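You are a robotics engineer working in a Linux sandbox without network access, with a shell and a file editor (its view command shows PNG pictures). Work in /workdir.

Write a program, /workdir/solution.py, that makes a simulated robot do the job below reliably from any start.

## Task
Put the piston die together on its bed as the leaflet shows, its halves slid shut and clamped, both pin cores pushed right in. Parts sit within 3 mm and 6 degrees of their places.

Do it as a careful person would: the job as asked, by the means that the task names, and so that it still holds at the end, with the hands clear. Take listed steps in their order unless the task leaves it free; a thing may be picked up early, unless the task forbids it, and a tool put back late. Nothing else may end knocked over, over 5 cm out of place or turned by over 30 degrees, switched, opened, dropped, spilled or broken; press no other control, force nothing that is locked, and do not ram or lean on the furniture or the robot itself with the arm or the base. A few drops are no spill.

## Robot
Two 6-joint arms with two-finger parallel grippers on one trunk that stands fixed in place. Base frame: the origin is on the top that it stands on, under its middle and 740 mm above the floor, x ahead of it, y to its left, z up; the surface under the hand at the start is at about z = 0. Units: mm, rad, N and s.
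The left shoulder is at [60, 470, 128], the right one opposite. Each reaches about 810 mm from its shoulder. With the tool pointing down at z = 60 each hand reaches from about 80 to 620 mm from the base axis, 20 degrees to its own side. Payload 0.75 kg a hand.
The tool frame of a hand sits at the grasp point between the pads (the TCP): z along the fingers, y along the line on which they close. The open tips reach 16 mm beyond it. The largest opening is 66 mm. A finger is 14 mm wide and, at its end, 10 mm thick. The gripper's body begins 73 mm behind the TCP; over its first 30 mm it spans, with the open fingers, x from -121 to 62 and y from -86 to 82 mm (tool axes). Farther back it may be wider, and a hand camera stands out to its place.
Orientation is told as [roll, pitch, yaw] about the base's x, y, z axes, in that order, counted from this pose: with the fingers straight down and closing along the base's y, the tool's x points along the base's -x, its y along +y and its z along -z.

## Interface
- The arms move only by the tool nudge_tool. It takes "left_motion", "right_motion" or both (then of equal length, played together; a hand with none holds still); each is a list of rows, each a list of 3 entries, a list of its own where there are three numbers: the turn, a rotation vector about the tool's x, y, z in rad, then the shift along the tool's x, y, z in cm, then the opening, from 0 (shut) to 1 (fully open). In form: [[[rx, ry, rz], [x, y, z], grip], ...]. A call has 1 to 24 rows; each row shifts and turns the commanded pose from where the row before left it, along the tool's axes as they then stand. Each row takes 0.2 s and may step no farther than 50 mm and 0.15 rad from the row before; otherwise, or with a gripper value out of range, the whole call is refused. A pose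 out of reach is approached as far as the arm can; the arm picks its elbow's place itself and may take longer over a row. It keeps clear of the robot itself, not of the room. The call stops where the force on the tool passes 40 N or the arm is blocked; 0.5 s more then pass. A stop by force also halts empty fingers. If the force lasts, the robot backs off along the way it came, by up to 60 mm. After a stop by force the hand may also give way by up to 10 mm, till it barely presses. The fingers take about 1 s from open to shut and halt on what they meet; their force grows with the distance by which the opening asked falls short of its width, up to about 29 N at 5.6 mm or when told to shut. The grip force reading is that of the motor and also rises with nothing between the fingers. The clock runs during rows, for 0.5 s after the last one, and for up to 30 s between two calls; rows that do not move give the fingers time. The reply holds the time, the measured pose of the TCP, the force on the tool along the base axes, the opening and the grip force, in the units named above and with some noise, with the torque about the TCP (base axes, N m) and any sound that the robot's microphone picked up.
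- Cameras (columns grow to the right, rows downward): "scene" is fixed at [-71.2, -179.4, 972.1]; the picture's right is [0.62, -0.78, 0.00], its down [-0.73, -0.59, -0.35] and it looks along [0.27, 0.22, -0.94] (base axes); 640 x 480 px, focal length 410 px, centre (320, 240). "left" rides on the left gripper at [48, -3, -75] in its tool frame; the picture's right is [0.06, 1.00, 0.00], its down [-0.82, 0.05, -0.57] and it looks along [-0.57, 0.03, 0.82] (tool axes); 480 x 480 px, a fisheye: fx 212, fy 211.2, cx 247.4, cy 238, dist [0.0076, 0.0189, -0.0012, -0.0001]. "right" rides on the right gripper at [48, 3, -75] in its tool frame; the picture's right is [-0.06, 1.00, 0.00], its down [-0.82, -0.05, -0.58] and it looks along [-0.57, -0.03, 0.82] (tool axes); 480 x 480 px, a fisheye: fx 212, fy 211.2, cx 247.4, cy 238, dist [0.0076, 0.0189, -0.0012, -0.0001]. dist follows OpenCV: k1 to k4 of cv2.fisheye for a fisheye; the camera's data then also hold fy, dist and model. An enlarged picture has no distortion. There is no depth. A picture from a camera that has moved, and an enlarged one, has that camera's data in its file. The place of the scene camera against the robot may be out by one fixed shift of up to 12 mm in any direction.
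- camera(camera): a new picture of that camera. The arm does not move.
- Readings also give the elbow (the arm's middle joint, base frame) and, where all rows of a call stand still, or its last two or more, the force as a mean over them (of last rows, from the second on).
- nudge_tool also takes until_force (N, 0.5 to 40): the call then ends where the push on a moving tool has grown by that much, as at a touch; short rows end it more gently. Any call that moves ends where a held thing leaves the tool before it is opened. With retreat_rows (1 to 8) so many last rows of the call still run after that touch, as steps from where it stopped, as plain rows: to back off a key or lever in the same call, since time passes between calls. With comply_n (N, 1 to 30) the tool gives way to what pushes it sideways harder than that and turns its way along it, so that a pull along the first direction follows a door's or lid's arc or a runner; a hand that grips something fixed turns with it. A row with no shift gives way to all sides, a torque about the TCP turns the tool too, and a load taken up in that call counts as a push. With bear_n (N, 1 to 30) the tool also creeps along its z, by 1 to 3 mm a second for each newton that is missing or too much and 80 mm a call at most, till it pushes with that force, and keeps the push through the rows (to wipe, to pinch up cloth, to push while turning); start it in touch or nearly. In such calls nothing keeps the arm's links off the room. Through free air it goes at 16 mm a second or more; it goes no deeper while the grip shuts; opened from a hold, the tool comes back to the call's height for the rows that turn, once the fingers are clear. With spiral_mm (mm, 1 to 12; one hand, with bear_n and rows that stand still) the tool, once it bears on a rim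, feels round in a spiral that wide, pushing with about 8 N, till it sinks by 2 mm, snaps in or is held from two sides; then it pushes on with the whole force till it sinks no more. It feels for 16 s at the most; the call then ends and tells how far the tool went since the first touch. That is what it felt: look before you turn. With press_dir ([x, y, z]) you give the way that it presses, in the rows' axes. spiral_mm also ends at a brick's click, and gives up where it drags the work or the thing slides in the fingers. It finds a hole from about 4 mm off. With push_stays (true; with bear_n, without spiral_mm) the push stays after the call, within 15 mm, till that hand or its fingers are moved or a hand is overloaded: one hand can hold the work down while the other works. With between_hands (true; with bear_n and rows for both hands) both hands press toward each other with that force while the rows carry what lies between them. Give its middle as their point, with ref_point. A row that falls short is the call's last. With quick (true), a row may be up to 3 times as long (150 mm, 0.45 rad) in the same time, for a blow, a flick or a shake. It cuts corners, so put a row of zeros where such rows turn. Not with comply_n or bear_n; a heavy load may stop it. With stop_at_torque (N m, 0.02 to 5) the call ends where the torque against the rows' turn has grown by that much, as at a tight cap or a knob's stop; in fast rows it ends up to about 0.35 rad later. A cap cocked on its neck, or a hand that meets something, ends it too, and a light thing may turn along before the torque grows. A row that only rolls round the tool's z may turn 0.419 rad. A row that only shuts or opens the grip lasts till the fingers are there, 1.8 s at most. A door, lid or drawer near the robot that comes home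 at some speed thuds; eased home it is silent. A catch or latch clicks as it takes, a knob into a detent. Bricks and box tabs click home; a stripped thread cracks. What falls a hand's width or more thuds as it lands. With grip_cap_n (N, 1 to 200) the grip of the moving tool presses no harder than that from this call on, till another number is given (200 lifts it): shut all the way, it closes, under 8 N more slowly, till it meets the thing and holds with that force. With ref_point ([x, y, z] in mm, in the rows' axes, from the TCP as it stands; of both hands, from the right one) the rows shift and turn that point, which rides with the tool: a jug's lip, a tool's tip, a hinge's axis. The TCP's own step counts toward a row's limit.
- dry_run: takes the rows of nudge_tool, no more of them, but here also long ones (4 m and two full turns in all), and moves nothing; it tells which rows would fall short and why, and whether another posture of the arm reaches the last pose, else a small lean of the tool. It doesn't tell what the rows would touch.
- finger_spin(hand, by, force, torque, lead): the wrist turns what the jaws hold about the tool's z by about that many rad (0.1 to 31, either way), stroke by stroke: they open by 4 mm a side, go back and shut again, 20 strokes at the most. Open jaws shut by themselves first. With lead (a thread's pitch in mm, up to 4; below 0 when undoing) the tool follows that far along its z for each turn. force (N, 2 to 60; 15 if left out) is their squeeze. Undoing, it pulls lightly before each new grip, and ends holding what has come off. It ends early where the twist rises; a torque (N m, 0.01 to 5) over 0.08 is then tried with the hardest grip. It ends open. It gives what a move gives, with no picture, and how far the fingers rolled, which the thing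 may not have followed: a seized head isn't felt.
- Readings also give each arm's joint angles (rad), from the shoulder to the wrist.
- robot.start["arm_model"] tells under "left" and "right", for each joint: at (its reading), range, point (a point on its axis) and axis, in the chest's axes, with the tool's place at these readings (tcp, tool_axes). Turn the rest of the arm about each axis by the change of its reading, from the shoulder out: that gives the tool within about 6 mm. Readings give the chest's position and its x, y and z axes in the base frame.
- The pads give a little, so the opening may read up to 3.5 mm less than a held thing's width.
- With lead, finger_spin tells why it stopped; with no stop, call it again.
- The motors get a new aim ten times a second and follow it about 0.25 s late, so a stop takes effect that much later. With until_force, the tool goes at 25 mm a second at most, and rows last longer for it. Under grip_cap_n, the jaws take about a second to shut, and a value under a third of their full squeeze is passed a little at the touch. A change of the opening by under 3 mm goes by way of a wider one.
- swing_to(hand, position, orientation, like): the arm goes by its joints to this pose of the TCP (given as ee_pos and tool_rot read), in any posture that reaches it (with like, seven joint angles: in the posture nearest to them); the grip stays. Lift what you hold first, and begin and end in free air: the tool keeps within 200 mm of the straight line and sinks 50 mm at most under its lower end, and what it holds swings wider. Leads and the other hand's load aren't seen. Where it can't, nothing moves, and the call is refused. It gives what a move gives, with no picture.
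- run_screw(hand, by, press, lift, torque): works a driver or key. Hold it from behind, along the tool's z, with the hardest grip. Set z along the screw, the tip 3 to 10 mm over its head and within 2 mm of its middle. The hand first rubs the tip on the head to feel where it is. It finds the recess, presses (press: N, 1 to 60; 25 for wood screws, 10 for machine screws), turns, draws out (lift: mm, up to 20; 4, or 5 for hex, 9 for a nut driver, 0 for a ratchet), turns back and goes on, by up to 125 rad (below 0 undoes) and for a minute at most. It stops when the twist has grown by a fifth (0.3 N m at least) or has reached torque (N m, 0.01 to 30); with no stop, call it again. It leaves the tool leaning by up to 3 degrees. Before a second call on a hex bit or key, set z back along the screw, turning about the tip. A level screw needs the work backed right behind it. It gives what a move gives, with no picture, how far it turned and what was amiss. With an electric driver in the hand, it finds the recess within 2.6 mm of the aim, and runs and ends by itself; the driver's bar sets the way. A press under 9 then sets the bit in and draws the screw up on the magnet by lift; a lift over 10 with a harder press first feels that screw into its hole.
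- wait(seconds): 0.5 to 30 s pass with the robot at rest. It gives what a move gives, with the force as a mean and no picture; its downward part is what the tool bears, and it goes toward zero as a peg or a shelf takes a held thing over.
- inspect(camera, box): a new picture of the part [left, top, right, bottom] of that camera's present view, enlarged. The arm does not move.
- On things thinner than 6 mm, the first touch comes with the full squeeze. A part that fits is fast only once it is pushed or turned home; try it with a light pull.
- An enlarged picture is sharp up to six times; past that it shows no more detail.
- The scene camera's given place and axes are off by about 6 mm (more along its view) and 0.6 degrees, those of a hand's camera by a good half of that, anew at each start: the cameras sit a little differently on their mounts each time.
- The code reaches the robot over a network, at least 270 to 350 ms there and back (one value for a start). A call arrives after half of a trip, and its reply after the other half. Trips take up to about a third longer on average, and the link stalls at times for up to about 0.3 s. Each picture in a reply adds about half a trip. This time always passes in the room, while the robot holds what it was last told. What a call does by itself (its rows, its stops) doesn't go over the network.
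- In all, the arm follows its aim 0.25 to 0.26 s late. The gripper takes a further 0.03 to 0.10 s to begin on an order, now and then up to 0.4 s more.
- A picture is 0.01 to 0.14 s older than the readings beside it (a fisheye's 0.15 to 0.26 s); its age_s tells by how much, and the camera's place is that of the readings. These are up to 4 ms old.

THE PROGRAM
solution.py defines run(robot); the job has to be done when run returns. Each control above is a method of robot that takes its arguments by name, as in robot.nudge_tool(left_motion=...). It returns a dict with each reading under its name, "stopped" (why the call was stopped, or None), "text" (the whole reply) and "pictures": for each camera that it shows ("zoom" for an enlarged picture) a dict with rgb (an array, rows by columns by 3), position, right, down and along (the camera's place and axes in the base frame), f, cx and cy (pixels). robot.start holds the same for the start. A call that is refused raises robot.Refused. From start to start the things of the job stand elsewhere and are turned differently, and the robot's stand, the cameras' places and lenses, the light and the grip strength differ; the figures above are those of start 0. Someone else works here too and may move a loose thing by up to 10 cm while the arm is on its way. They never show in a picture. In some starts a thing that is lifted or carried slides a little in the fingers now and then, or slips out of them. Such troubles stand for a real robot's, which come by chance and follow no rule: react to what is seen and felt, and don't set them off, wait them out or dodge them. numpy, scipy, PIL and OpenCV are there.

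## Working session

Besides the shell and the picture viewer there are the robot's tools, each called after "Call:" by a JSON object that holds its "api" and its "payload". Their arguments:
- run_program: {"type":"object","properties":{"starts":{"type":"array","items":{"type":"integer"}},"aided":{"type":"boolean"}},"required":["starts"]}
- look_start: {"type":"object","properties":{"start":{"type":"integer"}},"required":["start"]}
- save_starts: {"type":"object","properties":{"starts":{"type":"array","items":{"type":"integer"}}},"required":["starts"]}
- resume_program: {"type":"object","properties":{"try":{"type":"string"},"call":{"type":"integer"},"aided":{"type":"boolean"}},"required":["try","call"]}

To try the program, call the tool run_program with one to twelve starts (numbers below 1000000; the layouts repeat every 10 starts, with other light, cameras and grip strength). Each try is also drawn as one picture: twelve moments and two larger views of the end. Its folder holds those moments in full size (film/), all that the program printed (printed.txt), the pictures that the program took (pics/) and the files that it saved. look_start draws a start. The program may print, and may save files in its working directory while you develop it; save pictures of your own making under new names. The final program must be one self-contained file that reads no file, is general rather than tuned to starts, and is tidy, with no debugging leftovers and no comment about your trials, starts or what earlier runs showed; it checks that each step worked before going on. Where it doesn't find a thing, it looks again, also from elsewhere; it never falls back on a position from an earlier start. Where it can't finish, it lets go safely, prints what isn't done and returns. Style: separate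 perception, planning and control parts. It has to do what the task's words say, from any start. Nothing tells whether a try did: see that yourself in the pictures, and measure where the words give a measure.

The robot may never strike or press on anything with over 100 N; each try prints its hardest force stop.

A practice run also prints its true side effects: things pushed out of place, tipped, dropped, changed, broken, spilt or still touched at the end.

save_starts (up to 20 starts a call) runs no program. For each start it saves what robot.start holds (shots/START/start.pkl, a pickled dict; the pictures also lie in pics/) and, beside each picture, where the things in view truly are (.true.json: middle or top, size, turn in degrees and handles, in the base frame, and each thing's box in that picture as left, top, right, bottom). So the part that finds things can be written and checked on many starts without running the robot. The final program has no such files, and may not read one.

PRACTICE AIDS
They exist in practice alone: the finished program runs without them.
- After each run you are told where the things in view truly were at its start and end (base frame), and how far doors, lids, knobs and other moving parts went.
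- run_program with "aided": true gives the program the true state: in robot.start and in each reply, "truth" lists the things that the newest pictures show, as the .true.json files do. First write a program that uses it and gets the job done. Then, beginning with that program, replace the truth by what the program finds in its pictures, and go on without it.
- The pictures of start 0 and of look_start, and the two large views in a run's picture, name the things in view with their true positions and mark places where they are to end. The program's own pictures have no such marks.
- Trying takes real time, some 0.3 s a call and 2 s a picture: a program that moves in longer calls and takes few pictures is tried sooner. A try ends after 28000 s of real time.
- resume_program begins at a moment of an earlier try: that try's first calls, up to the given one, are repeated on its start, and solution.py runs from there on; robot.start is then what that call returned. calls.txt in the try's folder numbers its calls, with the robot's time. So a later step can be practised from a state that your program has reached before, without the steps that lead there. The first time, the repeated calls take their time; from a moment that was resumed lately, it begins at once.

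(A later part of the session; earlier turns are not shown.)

```bash
cd /workdir; ls; ls src dev tmp | head -150; wc -l src/*; cat dev/opts.py; cat build.sh
```

```text
build.sh
dev
final.py
pics
runs
shots
solution.py
src
start0
tmp
dev:
ba.py
base.py
env.py
exp1.py
exp2.py
exp3.py
exp4.py
fake.py
fallplans.py
log.py
models0.py
opts.py
plans.py
reperceive.py
replay.py
resurvey.py
shape.py
show.py
smoke.py
survey1.py
survey2.py
tools.py
trace.py
truth.py
unused.py

src:
00_head.py
10_geometry.py
20_models.py
25_kin.py
30_vision.py
35_find.py
40_eye.py
45_plan.py
50_control.py
60_skills.py
70_job.py

tmp:
a.png
a.txt
b.png
b.txt
b1.py
b2.py
ba1.pkl
ba1.py
ba2.py
ba3.py
boxes.txt
c.png
c.py
cam1.pkl
cam12.pkl
cam3.pkl
cam7.pkl
cast1.py
cast1.txt
col2.py
diag.py
die.py
done.py
dry.py
e1.py
e10.py
e11.py
e2.py
e3.py
e4.py
e4b.py
e5.py
e6.py
e7.py
e8.py
e9.py
err9.pkl
exp1.pkl
f0.txt
f1.py
f7.txt
fa.py
fd.py
feat.pkl
final_036.py
good_029.py
h.py
index.jpg
j.py
j2.py
leaf.png
lg.py
m.png
m.py
m0.png
m1.png
m2.png
m3.png
m4.png
m5.png
m6.png
m7.png
m8.png
m9.png
mont.py
o1.txt
o2.txt
ov.pkl
ov1.npy
ov12.npy
ov3.npy
ov7.npy
p.sh
pin98.py
pl1.txt
pl2.txt
plans_old.txt
pp.py
prof
q.sh
r1.py
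r2.py
raw.py
rel.py
rests.py
rp
s1.txt
s2.txt
s3.txt
s5.txt
sh.py
shapes.pkl
slips.py
sol_031.py
sol_main.py
src_030
src_031
src_033
src_034
src_036
src_old
stats.py
sub.py
t1.py
t10.py
t11.py
t12.py
t13.py
t14.py
     8 src/00_head.py
   248 src/10_geometry.py
   198 src/20_models.py
   122 src/25_kin.py
   297 src/30_vision.py
   264 src/35_find.py
   218 src/40_eye.py
   352 src/45_plan.py
   170 src/50_control.py
   331 src/60_skills.py
   249 src/70_job.py
  2457 total
DROPS=(3,4); SKIP=[n for n in range(16) if n not in DROPS]; GO_ON=True; ATTEMPTS=5; SEARCHES=1
#!/bin/bash
# build.sh [dev files...] : concatenates src into solution.py, then any dev tail
cd /workdir; : > solution.py
for f in src/*.py; do cat $f >> solution.py; printf '\n\n' >> solution.py; done
for f in "$@"; do cat $f >> solution.py; done
python - <<'P'
s=open('/workdir/solution.py').read().rstrip()+'\n'; open('/workdir/solution.py','w').write(s); compile(s,'solution.py','exec')
P
```

```bash
cd /workdir; cat src/50_control.py
```

```text
# =============================================================================================
# Control: moving a soft arm with sticky joints to where it should be
# =============================================================================================

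class Friction:
    """How far each joint trails its command: the middle and the half-width of its dead band.
    The shoulder sags and sticks the more the farther the arm is stretched out."""

    STRETCHED = np.array([[0, -0.024, 0, 0, 0, 0], [0, 0.011, 0, 0, 0, 0]])
    LOADED = np.array([0.1, 1.0, 1.0, 0.3, 0.5, 0.2])

    def __init__(self):
        self.middle = np.array([0.0, -15.0, -7.0, 0.0, 0.0, 0.0]) / 1000
        self.width = np.array([2.3, 11.5, 8.5, 2.5, 4.0, 4.0]) / 1000
        self.covariance = np.array([np.diag([0.008 * loaded, 0.25 * width]) ** 2
                                    for loaded, width in zip(self.LOADED, self.width)])

    def lead(self, way, reach):
        middle, width = self.STRETCHED * (reach / 400 - 1)
        return self.middle + middle + way * (self.width + width)

    def learn(self, miss, way, driven, travel):
        self.covariance[:, 0, 0] += self.LOADED ** 2 * (0.001 ** 2 + (0.004 * travel) ** 2)
        self.covariance[:, 1, 1] += (0.02 * self.width) ** 2
        slopes = np.c_[np.ones(6), way]
        spread = np.einsum("jab,jb->ja", self.covariance, slopes)
        gain = spread / ((spread * slopes).sum(1) + 0.002 ** 2)[:, None] * driven[:, None]
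        self.middle = self.middle + gain[:, 0] * miss
        self.width = np.clip(self.width + gain[:, 1] * miss, 0.0005, 0.04)
        self.covariance -= gain[:, :, None] * spread[:, None, :]

    def doubt(self):
        """Allows for a change of the load."""
        self.covariance[:, 0, 0] += (0.01 * self.LOADED) ** 2


def row(step, opening):
    return [turn_vector(step.R).tolist(), (step.t / 10).tolist(), float(np.clip(opening / FULL_GAP, 0, 1))]


class Arm:
    """One arm and its gripper. All poses are true poses of the tool, as far as they are known."""

    SETTLING_ROWS = 3

    def __init__(self, robot, hand):
        self.robot, self.hand = robot, hand
        self.calibration = Calibration(robot.start, hand)
        self.linkage = self.calibration.linkage
        self.friction = Friction()
        self._note(robot.start)
        self.aim = self.commanded = self.angles
        self.way, self.queued = np.zeros(6), []
        self.take_over(robot.start)
        self.opening = FULL_GAP
        self.held = self.hold = self.gripped = None
        self.slid = False

    @property
    def pose(self):
        return self.calibration.tool(self.angles)

    def _note(self, reply):
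        angles = np.array(reply[self.hand + "_joint angles"], float)[self.linkage.moving]
        self.angles = self.linkage.inverse(read_tool(reply, self.hand), angles)
        self.gap = reply[self.hand + "_finger_gap"]
        self.stopped, self.force = reply["stopped"], np.array(reply[self.hand + "_contact_force"])

    def take_over(self, reply):
        """Makes the pose that was read the commanded one, from which all rows count."""
        self._note(self.robot.swing_to(
            hand=self.hand, position=list(reply[self.hand + "_ee_pos"]),
            orientation=list(reply[self.hand + "_tool_rot"]), like=list(reply[self.hand + "_joint angles"])))

    def _rows(self, steps):
        rows, last = [], self.linkage.forward(self.commanded)[0]
        for aim, opening in steps:
            pose = self.linkage.forward(aim)[0]
            change = pose.minus(last)
            count = int(max(np.linalg.norm(change[:3]) / 49, np.linalg.norm(change[3:]) / 0.147)) + 1
            for left in range(count, 0, -1):
                following = last.toward(pose, 1 / left)
                step, last = last.inverse @ following, following
                rows.append(row(step, opening))
        return rows

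    def _send(self, aims, **options):
        """Plays what is queued and then the joint aims; tells whether the arm got through."""
        steps, self.queued = self.queued + [(aim, self.opening) for aim in aims], []
        rows = self._rows(steps)
        for first in range(0, len(rows), 24):
            reply = self.robot.nudge_tool(**{self.hand + "_motion": rows[first:first + 24]}, **options)
            self._note(reply)
            if self.stopped or "out of reach" in reply["text"] or "would meet" in reply["text"]:
                self.aim = self.commanded = self.angles
                self.friction.doubt()
                return False
        self.aim = self.commanded = steps[-1][0]
        return True

    def _lead(self, angles):
        wrist = self.linkage.forward(angles)[0]([0, 0, -200])
        return self.friction.lead(self.way, np.linalg.norm((wrist - self.linkage.points[0])[:2]))

    def _spare_reversals(self, step, angles, tip, way):
        """A joint step that puts the tip as well beside its way, but rather leans the tool a little
        or misses the depth than turn the shoulder or the elbow back through its dead band."""
        tool, jacobian = self.linkage.forward(angles)
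        along = np.outer(way, way)
        weights = np.block([[(np.eye(3) - along) / 0.2 + along / 1.0, np.zeros((3, 3))],
                            [np.zeros((3, 3)), np.eye(3) / math.radians(0.4)]])
        effect, options = weights @ lever(tool.R @ tip) @ jacobian, []
        for moving in ([0, 1, 2, 3, 4, 5], [0, 2, 3, 4, 5], [0, 1, 3, 4, 5], [0, 3, 4, 5]):
            option = np.zeros(6)
            option[moving] = np.linalg.lstsq(effect[:, moving], effect @ step, rcond=None)[0]
            turned_back = (option * self.way < 0)[1:3].sum()
            options.append((((effect @ (option - step)) ** 2).sum() + 8 * turned_back, option))
        return min(options, key=lambda one: one[0])[1]

    def follow(self, poses, opening=None, touching=False, fine=None):
        """Leads each joint through its dead band so that the tool passes through the poses.
        For a fine move, `fine` gives the tool's point that matters and the way it is going."""
        self.opening = self.opening if opening is None else opening
        before = self.angles
        self.calibration.travel(np.linalg.norm(poses[-1].minus(self.pose) * [1, 1, 1, 100, 100, 100]))
        aims, aim, reached, driven = [], self.aim, self.angles, np.zeros(6, bool)
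        for pose in poses:
            step = self.calibration.angles_for(pose, reached) - reached
            if fine:
                step = self._spare_reversals(step, reached, *fine)
            moves = np.abs(step) > 0.0007
            self.way = np.where(moves, np.sign(step), self.way)
            reached, driven = reached + moves * step, driven | moves
            aim = np.where(moves, reached + self._lead(reached), aim)
            aims.append(aim)
        through = self._send(aims + [aim] * self.SETTLING_ROWS)
        if through and not touching:
            self.friction.learn(reached - self.angles, self.way, driven,
                                np.linalg.norm(self.angles - before))
        return through

    def can_follow(self, poses):
        """Asks the robot whether the arm gets through the poses without meeting itself."""
        rows, last, angles = [], self.linkage.forward(self.commanded)[0], self.angles
        for number, pose in enumerate(poses):
            angles = self.calibration.angles_for(pose, angles)
            if (len(poses) - 1 - number) % math.ceil(len(poses) / 24) == 0:
                following = self.linkage.forward(angles)[0]
                step, last = last.inverse @ following, following
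                rows.append(row(step, self.opening))
        try:
            return "fall short" not in self.robot.dry_run(**{self.hand + "_motion": rows})["text"]
        except self.robot.Refused:
            return False

    def relax(self, share=1.0):
        """Begins the next move by taking the strain out of the joints, where they stand."""
        self.way = np.zeros(6)
        self.aim = self.aim + share * (self.angles + self._lead(self.angles) - self.aim)
        self.queued.append((self.aim, self.opening))
        self.friction.doubt()

    def open(self, opening):
        """Begins the next move by opening the fingers."""
        self.opening = opening
        self.queued += [(self.aim, opening)] * 2

    def shut(self, force):
        self.opening = 0.0
        self._send([self.aim] * 2, grip_cap_n=force)
```

```bash
cd /workdir; cat src/60_skills.py
```

```text
# =============================================================================================
# Control: picking parts up and fitting them
# =============================================================================================

class Trouble(Exception):
    """A step went wrong in a way that calls for a new start of it."""


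class Seat:
    """Where a part belongs. It goes in along `way`, and meets its mouth `entry` mm before the end.
    The fingers take it to `short` mm before the end, and may leave it if it sticks within `enough`;
    a half is then slid from `slide` mm away."""

    def __init__(self, label, name, frame, pose, entry, enough, play=0.8, way=(0, 0, -1), short=0.0,
                 slide=(0, 0, 0)):
        self.label, self.name, self.frame, self.local = label, name, frame, pose
        self.entry, self.enough, self.play, self.short = entry, enough, play, short
        self.local_way, self.local_slide = np.array(way, float), np.array(slide, float)
        self.level, self.unguided = way[2] == 0, name == "clamp"
        self.mouths = [entry] + [15.0] * (entry > 30)
        mesh = KINDS[name].mesh
        self.tip = np.r_[mesh.centre[:2] * (KINDS[name].repeats == 1), mesh.low[2]]

    def spun(self, degrees):
        """The same seat, for the part turned about its z."""
        seat = copy.copy(self)
        seat.local = self.local @ placed(yaw=degrees)
        return seat

    @property
    def pose(self):
        return self.frame() @ self.local

    @property
    def way(self):
        return self.frame().R @ self.local_way

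    @property
    def slide(self):
        return self.frame().R @ self.local_slide

    @property
    def way_out(self):
        return unit(self.slide) if self.slide.any() else -self.way

    def before(self, distance):
        """The part's pose so far before the end of its way in."""
        return self.pose.shifted(self.slide - distance * self.way)

    def miss(self, pose):
        """How far a part at this pose stands out, how far it lies beside its way, and by how many
        degrees it is turned."""
        kind, relative, away = KINDS[self.name], self.pose.inverse @ pose, self.pose.t - pose.t
        spun = wrap(relative.yaw, 360 / kind.repeats) if kind.repeats else 0.0
        return away @ self.way, np.linalg.norm(np.cross(away, self.way)), math.hypot(relative.tilt, spun)

    def holds(self, pose):
        """Whether a part at this pose is at least on its way in."""
        proud, beside, turned_by = self.miss(pose)
        return beside < 3 and abs(proud) < self.entry + 2 and turned_by < 12


class Hand:
    """An arm with its camera, and what they can do together."""

    def __init__(self, robot, bench, side):
        self.bench, self.arm = bench, Arm(robot, side)
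        self.eye, self.calibration = Eye(robot, bench, self.arm), self.arm.calibration
        self.sign, self.parked = 1 if side == "left" else -1, False
        self.grasp, self.taken_at, self.leaving = None, None, []

    def obstacles(self, *but):
        return Obstacles(self.bench, self.calibration.base, *but)

    def routes(self, start, end):
        arm = self.arm
        load = arm.hold(arm.held.kind.mesh.points) if arm.held else np.zeros((1, 3))
        hanging = max(FINGERTIPS[2], -(load @ start.R[2]).min())
        return routes(self.calibration, self.obstacles(), start, end, hanging)

    def route(self, start, end):
        return next(self.routes(start, end))

    def follow(self, poses, **options):
        """Moves through the poses; tells whether nothing stopped the arm."""
        arm, self.parked = self.arm, False
        through = arm.follow(poses, **options)
        if arm.held and ("left the tool" in (arm.stopped or "") or arm.gap < self.grasp.width / 2):
            thing, arm.held = arm.held, None
            thing.lose(arm.pose(arm.hold(thing.kind.mesh.centre)), fallen=True)
            raise Trouble(f"the {thing.name} slipped out of the fingers")
        return through

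    def go(self, pose, step, **options):
        return self.follow(line(self.arm.pose, pose, step), **options)

    def travel(self, pose, opening=None):
        """Goes to a pose clear of everything; by another way, if the arm can't take the first."""
        arm, leaving, self.leaving = self.arm, self.leaving, []
        poses = leaving + self.route(leaving[-1] if leaving else arm.pose, pose)
        for _ in range(3):
            if self.follow(poses + [pose], opening=opening):
                return
            poses = next(filter(arm.can_follow, self.routes(arm.pose, pose)), None)
            if poses is None:
                break
        raise Trouble("the arm was stopped on its way")

    def over(self, x, y, z, yaw):
        """A pose of the tool pointing down, given for the left hand and mirrored for the right."""
        return self.calibration.base @ Pose([x, self.sign * y, z], about_z(self.sign * yaw) @ POINTING_DOWN)

    def park(self):
        if not self.parked:
            self.travel(self.over(260, 400, 220, 0), FULL_GAP)
        self.parked = True

    def rise(self, way=UP):
        """Lifts the fingers from among the things."""
        pose, self.leaving = self.arm.pose, []
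        self.arm.relax()
        self.follow([pose.shifted(way * rise) for rise in (3, 8, 15, 23, 32)])

    def note(self, *words):
        pass

    # Picking up

    def approach(self, thing, grasp):
        """Brings the open fingers round a thing, looking at it again on the way."""
        def above(rise):
            return (thing.pose @ grasp.pose).shifted(UP * rise)

        def sighted(focus=None):
            thing.sighted = False
            if not self.eye.look(focus) and focus is not None:
                self.eye.look()
            return thing.sighted and not thing.doubted

        tips = above(0)(FINGERTIPS)[2]
        top = thing.pose(thing.kind.mesh.points)[:, 2].max() - tips
        high = max(top + 32, 62 - tips)
        self.travel(above(high), grasp.opening)
        there = sighted() or not thing.doubted and self.go(above(high), 8) and sighted()
        there = there and self.go(above(top + 5), 8, fine=(PAD, UP)) and sighted(above(0)(PAD))
        if not (there and self.close_in(above(0))):
            thing.doubted = True
            raise Trouble(f"something keeps the fingers from the {thing.name}" if there else
                          f"the {thing.name} isn't where it was")

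    def close_in(self, goal):
        """Lowers the open fingers to a pose, and anew if they come to rest off it."""
        miss = -UP
        for step in (4, 3, 3, 3):
            if miss[2] > 0:
                self.go(goal.shifted(UP * 7), 4)
            if not self.go(goal, step, fine=(PAD, UP)):
                return False
            miss = goal(PAD) - self.arm.pose(PAD)
            self.note("at grasp", goal.inverse(self.arm.pose(PAD)) - PAD)
            if np.linalg.norm(miss[:2]) < 1.6 and abs(miss[2]) < 1.5:
                break
        return np.abs(miss).max() < 3

    def pick(self, thing, grasp):
        arm, self.grasp = self.arm, grasp
        self.approach(thing, grasp)
        arm.shut(GENTLY.get(thing.name, 200))
        if not grasp.width - 4.5 < arm.gap < grasp.width + 2.5:
            thing.doubted = True
            self.let_go()
            raise Trouble(f"the fingers missed the {thing.name}")
        thing.lift()
        self.taken_at, arm.held, arm.gripped = arm.pose, thing, arm.pose.inverse @ thing.former
        arm.gripped = arm.hold = arm.gripped.shifted([0, -arm.gripped(grasp.pose(PAD))[1], 0])
        self.eye.see_gripped(self.look_at_hand())
        arm.relax()
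        self.leaving = [arm.pose.shifted(thing.way_out * out) for out in (2, 5, 10, 16, 24, 34)]

    def let_go(self, pushing=False, way=UP):
        """Opens the fingers and lifts them clear; if so told, they keep half of their push till then."""
        self.arm.relax(0.5 if pushing else 1.0)
        self.arm.open(self.grasp.release)
        self.arm.held = None
        self.rise(way)

    # Putting in

    def look_at_hand(self):
        arm = self.arm
        foot = arm.hold([0, 0, arm.held.kind.mesh.low[2]])
        return self.eye.look(arm.pose((foot + FINGERTIPS) / 2)) or self.eye.last

    def watch(self):
        """The held part's pose on the bench, from a new picture."""
        self.eye.see_held(self.look_at_hand())
        return self.arm.pose @ self.arm.hold

    def offset(self, seat):
        """How far the held part's tip still has to go, and how far it lies beside its way."""
        miss = seat.before(0)(seat.tip) - self.arm.pose(self.arm.hold(seat.tip))
        return miss @ seat.way, seat.way * (miss @ seat.way) - miss

    def advance(self, seat, distance, aside=(0, 0, 0), step=3.0, touching=False):
        """Moves the held part to so far before the end of its way. An aim beyond the end is drawn toward
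        the shoulder, since the arm stretches out as it presses down."""
        hold, goal = self.arm.hold, seat.before(distance).shifted(aside)
        stretch = 0.2 * seat.way[2] * min(distance, 0) * unit((goal.t - self.arm.linkage.points[0]) * [1, 1, 0])
        return self.go(goal.shifted(-stretch) @ hold.inverse, step, touching=touching,
                       fine=(hold(seat.tip), seat.way))

    def centre(self, seat):
        """Lowers a part that nothing guides along x in small steps, till it is right over its place."""
        for distance in (7.0, 5.5, 4.0, 3.0, 2.0):
            self.advance(seat, distance)
            self.note("centre", *self.offset(seat))
            if abs(self.offset(seat)[1][0]) < 0.8 and distance < 6:
                break

    def line_up(self, seat, aside):
        """Brings the held part to just before the seat's mouth."""
        for gap in (6.5, 4.5, 3.0, 2.0, 1.5, 1.0):
            if not self.advance(seat, seat.entry + gap, aside, 5):
                raise Trouble(f"the {seat.name} met something on its way")
            turned_by = seat.miss(self.watch())[2]
            left, beside = self.offset(seat)
            self.note("line", left - seat.entry, beside - aside, turned_by)
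            if left < seat.entry + 9 and np.linalg.norm(beside - aside) < seat.play and turned_by < 1.8:
                break

    def feed(self, seat, aside):
        """Feeds the part in, by strides short enough to press only lightly on what stops it.
        Tells whether it has got far enough."""
        left, stalls, end = self.offset(seat)[0], 0, seat.short - 4
        while stalls < 3:
            mouth = max((mouth for mouth in seat.mouths if mouth < left + 2), default=None)
            aim = max(end if mouth is None else min(mouth, left) - 4, left - 10) - 2 * stalls
            if seat.unguided and 8 < left < seat.entry - 2.5 and not stalls:
                self.centre(seat)
                aim = end
            through = self.advance(seat, aim, aside, touching=True)
            before, (left, beside) = left, self.offset(seat)
            self.note("feed", left, beside, self.arm.force)
            if left < seat.short + 1.2 and (seat.short or aim <= end + 1):
                break
            stalls = stalls + 1 if before - left < 1.2 else 0
            astray = left > seat.entry - 2 and np.linalg.norm(beside - aside) > seat.play + 0.8
            if not through or astray or stalls and -self.arm.force @ seat.way > 10 + 5 * seat.level:
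                break
        if left > seat.short + 1.2:
            self.watch()
            self.note("fed", *self.offset(seat))
        return self.offset(seat)[0] < seat.enough

    def slide_home(self, seat):
        self.arm.relax()
        for beyond in (3, 6, 10):
            self.go(seat.pose.shifted(-beyond * seat.way_out) @ self.arm.hold.inverse, 4, touching=True)
            gap = (self.watch().t - seat.pose.t) @ seat.way_out
            self.note("slid", gap, self.arm.force)
            if gap < 0.9:
                return
        raise Trouble(f"the {seat.name} doesn't slide shut")

    def insert(self, seat):
        """Carries the held part to a seat, puts it in and lets go of it."""
        hover = seat.before(seat.entry + 18).shifted(UP * 14 * (1 + seat.way[2]))
        self.travel(hover @ self.arm.hold.inverse)
        self.eye.look()
        self.watch()
        across = unit(np.cross(seat.way, seat.frame().R[:, 0]))
        for tries, angle in enumerate((None, None, None, 90, 270, 0, 180)):
            aside = np.zeros(3) if angle is None else 1.2 * turn(seat.way * math.radians(angle)) @ across
            self.line_up(seat, aside)
            if self.feed(seat, aside):
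                if seat.slide.any():
                    self.slide_home(seat)
                return self.let_go(seat.level, UP if seat.label else -self.arm.pose.R[:, 2])
            self.advance(seat, seat.entry + 12, step=4, touching=True)
            if tries and self.arm.slid and not self.arm.held.socketed:
                break
            self.watch()
        raise Trouble(f"the {seat.name} doesn't go in")

    def press(self, seat, proud):
        """Pushes a part that stands so far out of its seat home with the fingertips."""
        arm, way, corner = self.arm, seat.way, FINGERTIPS
        R = pointed(arm.pose.R, -UP, 1 - 10 / max(leaning(arm.pose), 10))
        if seat.level:
            R = pointed(R, unit(0.5 * way - UP))
            corner = np.array([1 + 8 * np.sign(way @ R[:, 0]), 0, 17])
        top = seat.pose(np.r_[seat.tip[:2], KINDS[seat.name].mesh.high[2]])

        def at(back, rise=0.0):
            return Pose(top - back * way + rise * UP - R @ corner, R)

        ready, above = at(proud + 6), at(proud + 6, 18)
        arm.open(RIMS.get(seat.name, 5))
        self.follow(line(arm.pose, above, 12) + line(above, ready, 6), fine=(corner, way))
        self.eye.look(top)
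        for beyond in (2, 5) if seat.level else (3, 7):
            self.go(at(-beyond), 3, touching=True, fine=(corner, way))
            self.note("pressed", (top - arm.pose(corner)), arm.force)
            if (top - arm.pose(corner)) @ way < 1.0:
                break
        self.follow([at(0), at(4), at(6, 4), at(6, 12)], touching=True)
        self.follow([at(6, 22)], opening=max(arm.opening, 30))

    def set_down(self):
        """Lowers the held part onto the spot that it was taken from, and lets go of it."""
        thing, points = self.arm.held, self.arm.held.kind.mesh.points
        sagged = thing.former(points)[:, 2].min() - (self.taken_at @ self.arm.hold)(points)[:, 2].min()
        down = self.taken_at.shifted(UP * max(sagged, 0))
        self.travel(down.shifted(thing.way_out * 30))
        self.go(down, 4, touching=True, fine=(PAD, UP))
        self.let_go()

    def put_back(self):
        """Gets rid of what the hand holds, where it was taken from."""
        thing = self.arm.held
        try:
            if thing.socketed:
                self.insert(Seat("its socket", thing.name, Pose, thing.former, 10 + 5 * (thing.name != "dowel"), 6))
            else:
                self.set_down()
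            thing.put(thing.former, FOUND, thing.drift)
        except Trouble:
            if self.arm.held:
                self.go(self.arm.pose.shifted(-12 * UP), 4, touching=True)
                thing.lose(self.arm.pose.t, fallen=True)
                self.let_go()
```

```bash
cd /workdir; cat src/70_job.py
```

```text
# =============================================================================================
# The job
# =============================================================================================

# Where a hand goes to look over its side of the table: x, y, z, turn, and the fingers' opening.
OUTLOOKS = [(215, 150, 215, -20, 66), (320, 270, 200, -20, 35), (110, 190, 190, -80, 15)]
SPARE_OUTLOOKS = [(250, 60, 250, 0, 66), (180, 100, 250, -45, 66), (290, 130, 240, -70, 66)]
# Points of the table's left side to look down on when something is missing.
NOOKS = [(60, 80), (40, 280), (200, 330), (350, 300), (340, 90), (200, 180)]
RACKS = {"left": ["core rack", "pin rack"], "right": ["dowel rack", "pin rack"]}
LOOSE = ["left half", "right half", "crown die", "clamp", "clamp", "pouring cup", "foam filter",
         "feeder sleeve", "ring insert"]
ATTEMPTS, SEARCHES = 8, 3


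class Job:
    def __init__(self, robot):
        self.bench, self.occupants, self.mishaps = Bench(), {}, (Trouble, robot.Refused)
        self.hands = [Hand(robot, self.bench, side) for side in ("right", "left")]
        bed, die = self.bed_frame, self.die_frame
        self.seats = [
            Seat("right side core", "side core", bed, placed(0, 0, DISC_TOP, 180), 15, 6, play=1.0),
            Seat("left side core", "side core", bed, placed(0, 0, DISC_TOP), 15, 6, play=1.0),
            Seat("wedge core", "wedge core", bed, placed(0, 0, DISC_TOP), 46, 7, play=1.0),
            Seat("left half", "left half", bed, placed(0, 0, BED_TOP), 8, 2.5, play=1.1, slide=(0, 32, 0)),
            Seat("right half", "right half", bed, placed(0, 0, BED_TOP), 8, 2.5, play=1.1, slide=(0, -32, 0)),
            Seat("far clamp", "clamp", die, placed(50.4, 0, 28), 18, 7, play=1.4),
            Seat("near clamp", "clamp", die, placed(-77.7, 0, 28), 18, 7, play=1.4),
            Seat("left pin core", "pin core", die, Pose([0, 44, 20.3], LYING), 26, 6, way=(0, -1, 0)),
            Seat("right pin core", "pin core", die, Pose([0, -44, 20.3], LYING.T), 26, 6, way=(0, 1, 0)),
            Seat("ring insert", "ring insert", die, placed(0, 0, 38), 10, 8.5, short=6),
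            Seat("left dowel", "dowel", die, placed(29, 26, 38), 10, 4.5),
            Seat("right dowel", "dowel", die, placed(29, -26, 38), 10, 4.5),
            Seat("foam filter", "foam filter", die, placed(-50, 0, 39), 9, 5.5),
            Seat("crown die", "crown die", die, placed(0, 0, 48), 18, 4),
            Seat("pouring cup", "pouring cup", die, placed(-50, 0, 48), 7, 3.5),
            Seat("feeder sleeve", "feeder sleeve", self.crown_frame, placed(0, 0, 10), 14, 7),
        ]

    def named(self, name):
        return [thing for thing in self.bench.things if thing.name == name]

    def bed_frame(self):
        return self.bench.bed.pose

    def die_frame(self):
        left, right = self.named("left half")[0].pose, self.named("right half")[0].pose
        middle = left.toward(right, 0.5)
        return placed(*middle.t[:2], BED_TOP, middle.yaw)

    def crown_frame(self):
        return self.named("crown die")[0].pose

    def use(self, hand):
        for other in self.hands:
            if other is not hand:
                other.park()
        return hand

    def nearest_hands(self, y):
        return sorted(self.hands, key=lambda hand: -hand.sign * y)

    def survey(self):
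        """Looks over the table with each hand, and finds the bed, the racks and the loose parts."""
        bench, views = self.bench, []
        for hand in self.hands:
            racks, own = [bench.add(name) for name in RACKS[hand.arm.hand]], []
            for number, (*place, opening) in enumerate(OUTLOOKS + SPARE_OUTLOOKS):
                if number >= len(OUTLOOKS) and len(own) > 1:
                    break
                self.use(hand).travel(hand.over(*place), opening)
                view = hand.eye.look()
                hand.eye.measure_fingers(hand.eye.last.picture)
                own += [view] if view else []
                for rack in racks:
                    if rack.pose is None:
                        bench.find(rack, own)
            if not own:
                raise Trouble("the bed isn't to be seen")
            views += own
        bench.leaflet = find_leaflet(views, bench.scenery())
        for name in LOOSE:
            bench.find(bench.add(name), views)

    def overlook(self, point, count, height=170):
        """Takes a hand to places above a point, one after another."""
        hand = self.use(self.nearest_hands(point[1] - self.bench.bed.pose.t[1] / 2)[0])
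        reachable = (pose for pose in vantages(hand.calibration, hand.obstacles(), point, height, hand.sign)
                     if hand.arm.can_follow(hand.route(hand.arm.pose, pose)))
        for pose in itertools.islice(reachable, count):
            hand.travel(pose, FULL_GAP)
            yield hand

    def look_closer(self, thing, places):
        """Makes sure, from right above it, of a fallen part and of the way up that it lies."""
        pose, centre, thing.doubted = thing.pose, thing.centre, True
        for hand in self.overlook(centre, 2, max(centre[2] + 70, 120)):
            hand.eye.look()
            if self.bench.find_again(thing, [hand.eye.look(centre) or hand.eye.last], places + [pose]):
                return True
        thing.lift()
        return False

    def seek(self, thing, seat):
        """Looks for a thing round its last place, and then all over the table."""
        if thing.pose is not None:
            thing.lose(thing.centre)
        points = [np.array([x, side * y, 0.0]) for side in (1, -1) for x, y in NOOKS]
        places, hands = [thing.former] if thing.former else [], []
        if thing.lost_at is not None:
            points.sort(key=lambda point: np.linalg.norm(point - thing.lost_at))
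            hands = self.overlook(thing.lost_at, 3)
            if np.linalg.norm((thing.lost_at - seat.pose.t)[:2]) < 65:
                places += [seat.pose.shifted(seat.way_out * out) for out in (0, 6, 13, 22, 32)]
        for hand in itertools.chain(hands, *(self.overlook(point, 1) for point in points)):
            views = [hand.eye.look() or hand.eye.last]
            found = self.bench.find_again(thing, views, places) if thing.loose else self.bench.find(thing, views)
            if found:
                self.hands[0].note("glimpsed", thing.name, thing.pose.t, thing.pose.tilt, thing.pose.yaw)
            if found and (not thing.fallen or self.look_closer(thing, places)):
                self.hands[0].note("found", thing.name, thing.pose.t, thing.pose.tilt, thing.pose.yaw)
                if thing.lost_at is not None and np.linalg.norm(thing.centre - thing.lost_at) > 10:
                    thing.tried = []
                return
        thing.vain_searches += 1

    def part_for(self, seat):
        """The part that is to go into a seat. Such parts, or their rack, are sought if they are missing."""
        for thing in self.bench.missing():
            names = [thing.name] + [name for name, _ in SEATS.get(thing.name, [])]
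            if seat.name in names and thing.vain_searches < SEARCHES:
                self.seek(thing, seat)
        things = [thing for thing in self.named(seat.name) if not thing.fitted and thing not in self.bench.missing()]
        if not things:
            raise Trouble(f"the {seat.name} isn't to be seen")
        return min(things, key=lambda thing: (not thing.fallen, np.linalg.norm(thing.centre - seat.before(100).t)))

    def moves(self, thing, seat):
        """Yields (hand, grasp, goal) to move a part to its seat or to a spot on its way: easy ones first."""
        short = seat.enough - 2.5 if thing.pose.tilt > 45 and not seat.level else seat.short
        places = [seat.before(short), seat.pose.shifted(-short * seat.way), seat.before(seat.entry + 12)]
        planners = {hand: GraspPlanner(hand.calibration, hand.obstacles(thing), thing, places)
                    for hand in self.nearest_hands(thing.centre[1] - seat.pose.t[1] / 2)}
        for limit in (GraspPlanner.EASY, 44):
            for hand, planner in planners.items():
                for grasp in itertools.islice(planner.grasps(thing.pose, limit), 20):
                    yield hand, grasp, seat.spun(grasp.spin)
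            for hand, planner in planners.items():
                for grasp, pose in itertools.islice(planner.detours(thing.pose, planners.values(), limit), 12):
                    yield hand, grasp, Seat(None, thing.name, Pose, pose, 2, 3, play=2.0)

    def choose(self, thing, seat):
        """The first of the moves that the arm can make."""
        for hand, grasp, goal in self.moves(thing, seat):
            start, end = grasp.source @ grasp.pose, goal.before(goal.short) @ grasp.pose
            if self.use(hand).arm.can_follow(hand.route(hand.arm.pose, start) + hand.route(start, end)):
                thing.pose = grasp.source
                thing.tried.append(start)
                return hand, grasp, goal
            grasp.refused = True
        thing.doubted = True
        raise Trouble(f"no grasp reaches the {seat.name}")

    def fit(self, seat):
        for _ in range(4):
            thing = self.part_for(seat)
            if thing.fallen and seat.holds(thing.pose):
                return self.review(thing, seat)
            hand, grasp, goal = self.choose(thing, seat)
            hand.note("grasp", hand.arm.hand, grasp.cost, grasp.width, leaning(thing.pose @ grasp.pose), leaning(goal.pose @ grasp.pose), goal.label or (goal.pose.t[0], goal.pose.t[1], goal.pose.t[2], goal.pose.tilt))
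            hand.pick(thing, grasp)
            hand.insert(goal)
            if goal.label:
                return self.confirm(hand, thing, goal)
            thing.former, thing.tried = goal.pose, []
            thing.lose(goal.pose(thing.kind.mesh.centre), fallen=True)
        raise Trouble(f"the {seat.name} can't be brought into the right grasp")

    def review(self, thing, seat):
        """Takes a hand to a part that is in its seat, and confirms it from there."""
        centre = seat.pose(thing.kind.mesh.centre)
        hand = self.use(self.nearest_hands(centre[1] - self.bench.bed.pose.t[1] / 2)[0])
        if seat.level:
            hand.travel(Pose(seat.pose([0, 0, 12]) + 52 * UP, about_z(-90 * hand.sign) @ POINTING_DOWN), FULL_GAP)
        else:
            next(self.overlook(centre, 1, centre[2] + 70), None)
        hand.eye.look()
        self.confirm(hand, thing, seat)

    def confirm(self, hand, thing, seat):
        """Checks that a part sits in its seat once it is let go of, and presses it in if it stands out."""
        proud, thing.fallen = seat.short, False
        for _ in range(3):
            if proud:
                hand.press(seat, proud + 1)
            pose = hand.eye.measure(thing, [seat.pose.shifted(seat.way_out * out) for out in (0, 4, 8, 13)])
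            if pose is None:
                thing.lose(seat.pose.t, fallen=True)
                raise Trouble(f"the {thing.name} isn't in its place")
            thing.put(pose, SEATED, SEATED)
            if seat.slide.any() and abs(pose.t[2] - BED_TOP) < 2.5 and pose.tilt < 3:
                thing.put(placed(*pose.t[:2], BED_TOP, pose.yaw), SLIDING, SLIDING)
            thing.way_out = -seat.way
            pressed, (proud, beside, turned_by) = bool(proud), seat.miss(thing.pose)
            hand.note("done", seat.frame().R.T @ (pose.t - seat.pose.t), turned_by)
            if beside < (1.9 if seat.unguided else 2.3) and turned_by < 5 and proud < (1.3 if seat.level and not pressed else 2.4):
                thing.fitted, self.occupants[seat.label] = True, thing
                return
            if proud < max(0.75 * beside, 1.0):
                break
        raise Trouble(f"the {thing.name} isn't right home")

    def attempt(self, label, step, *arguments):
        """Carries out a step; if it goes wrong, says so and frees the hands. Tells whether it worked."""
        try:
            step(*arguments)
            return True
        except self.mishaps as mishap:
            print(f"{label}: {mishap}")
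        for hand in self.hands:
            with contextlib.suppress(*self.mishaps):
                if hand.arm.held:
                    hand.put_back()
                elif hand.arm.pose.t[2] < 130:
                    hand.rise()
        return False

    def complete(self, seat):
        return any(self.attempt(seat.label, self.fit, seat) for _ in range(ATTEMPTS))

    def settle(self, seat):
        """Looks at a pin core once more, as the later work may have shaken it, and pushes it right in."""
        return any(self.attempt(seat.label, self.review, self.occupants[seat.label], seat) for _ in range(3))

    def carry_out(self):
        """Does the job in the leaflet's order. Gives the seats that are left undone."""
        undone = list(self.seats)
        if self.attempt("looking round", self.survey):
            while undone and self.complete(undone[0]):
                undone.pop(0)
        undone = undone or [seat for seat in self.seats[::-1] if seat.level and not self.settle(seat)]
        for hand in self.hands:
            self.attempt("parking", hand.park)
        return undone


def run(robot):
    undone = Job(robot).carry_out()
    print("Not done: " + ", ".join(seat.label for seat in undone) if undone else "The die is put together.")
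```

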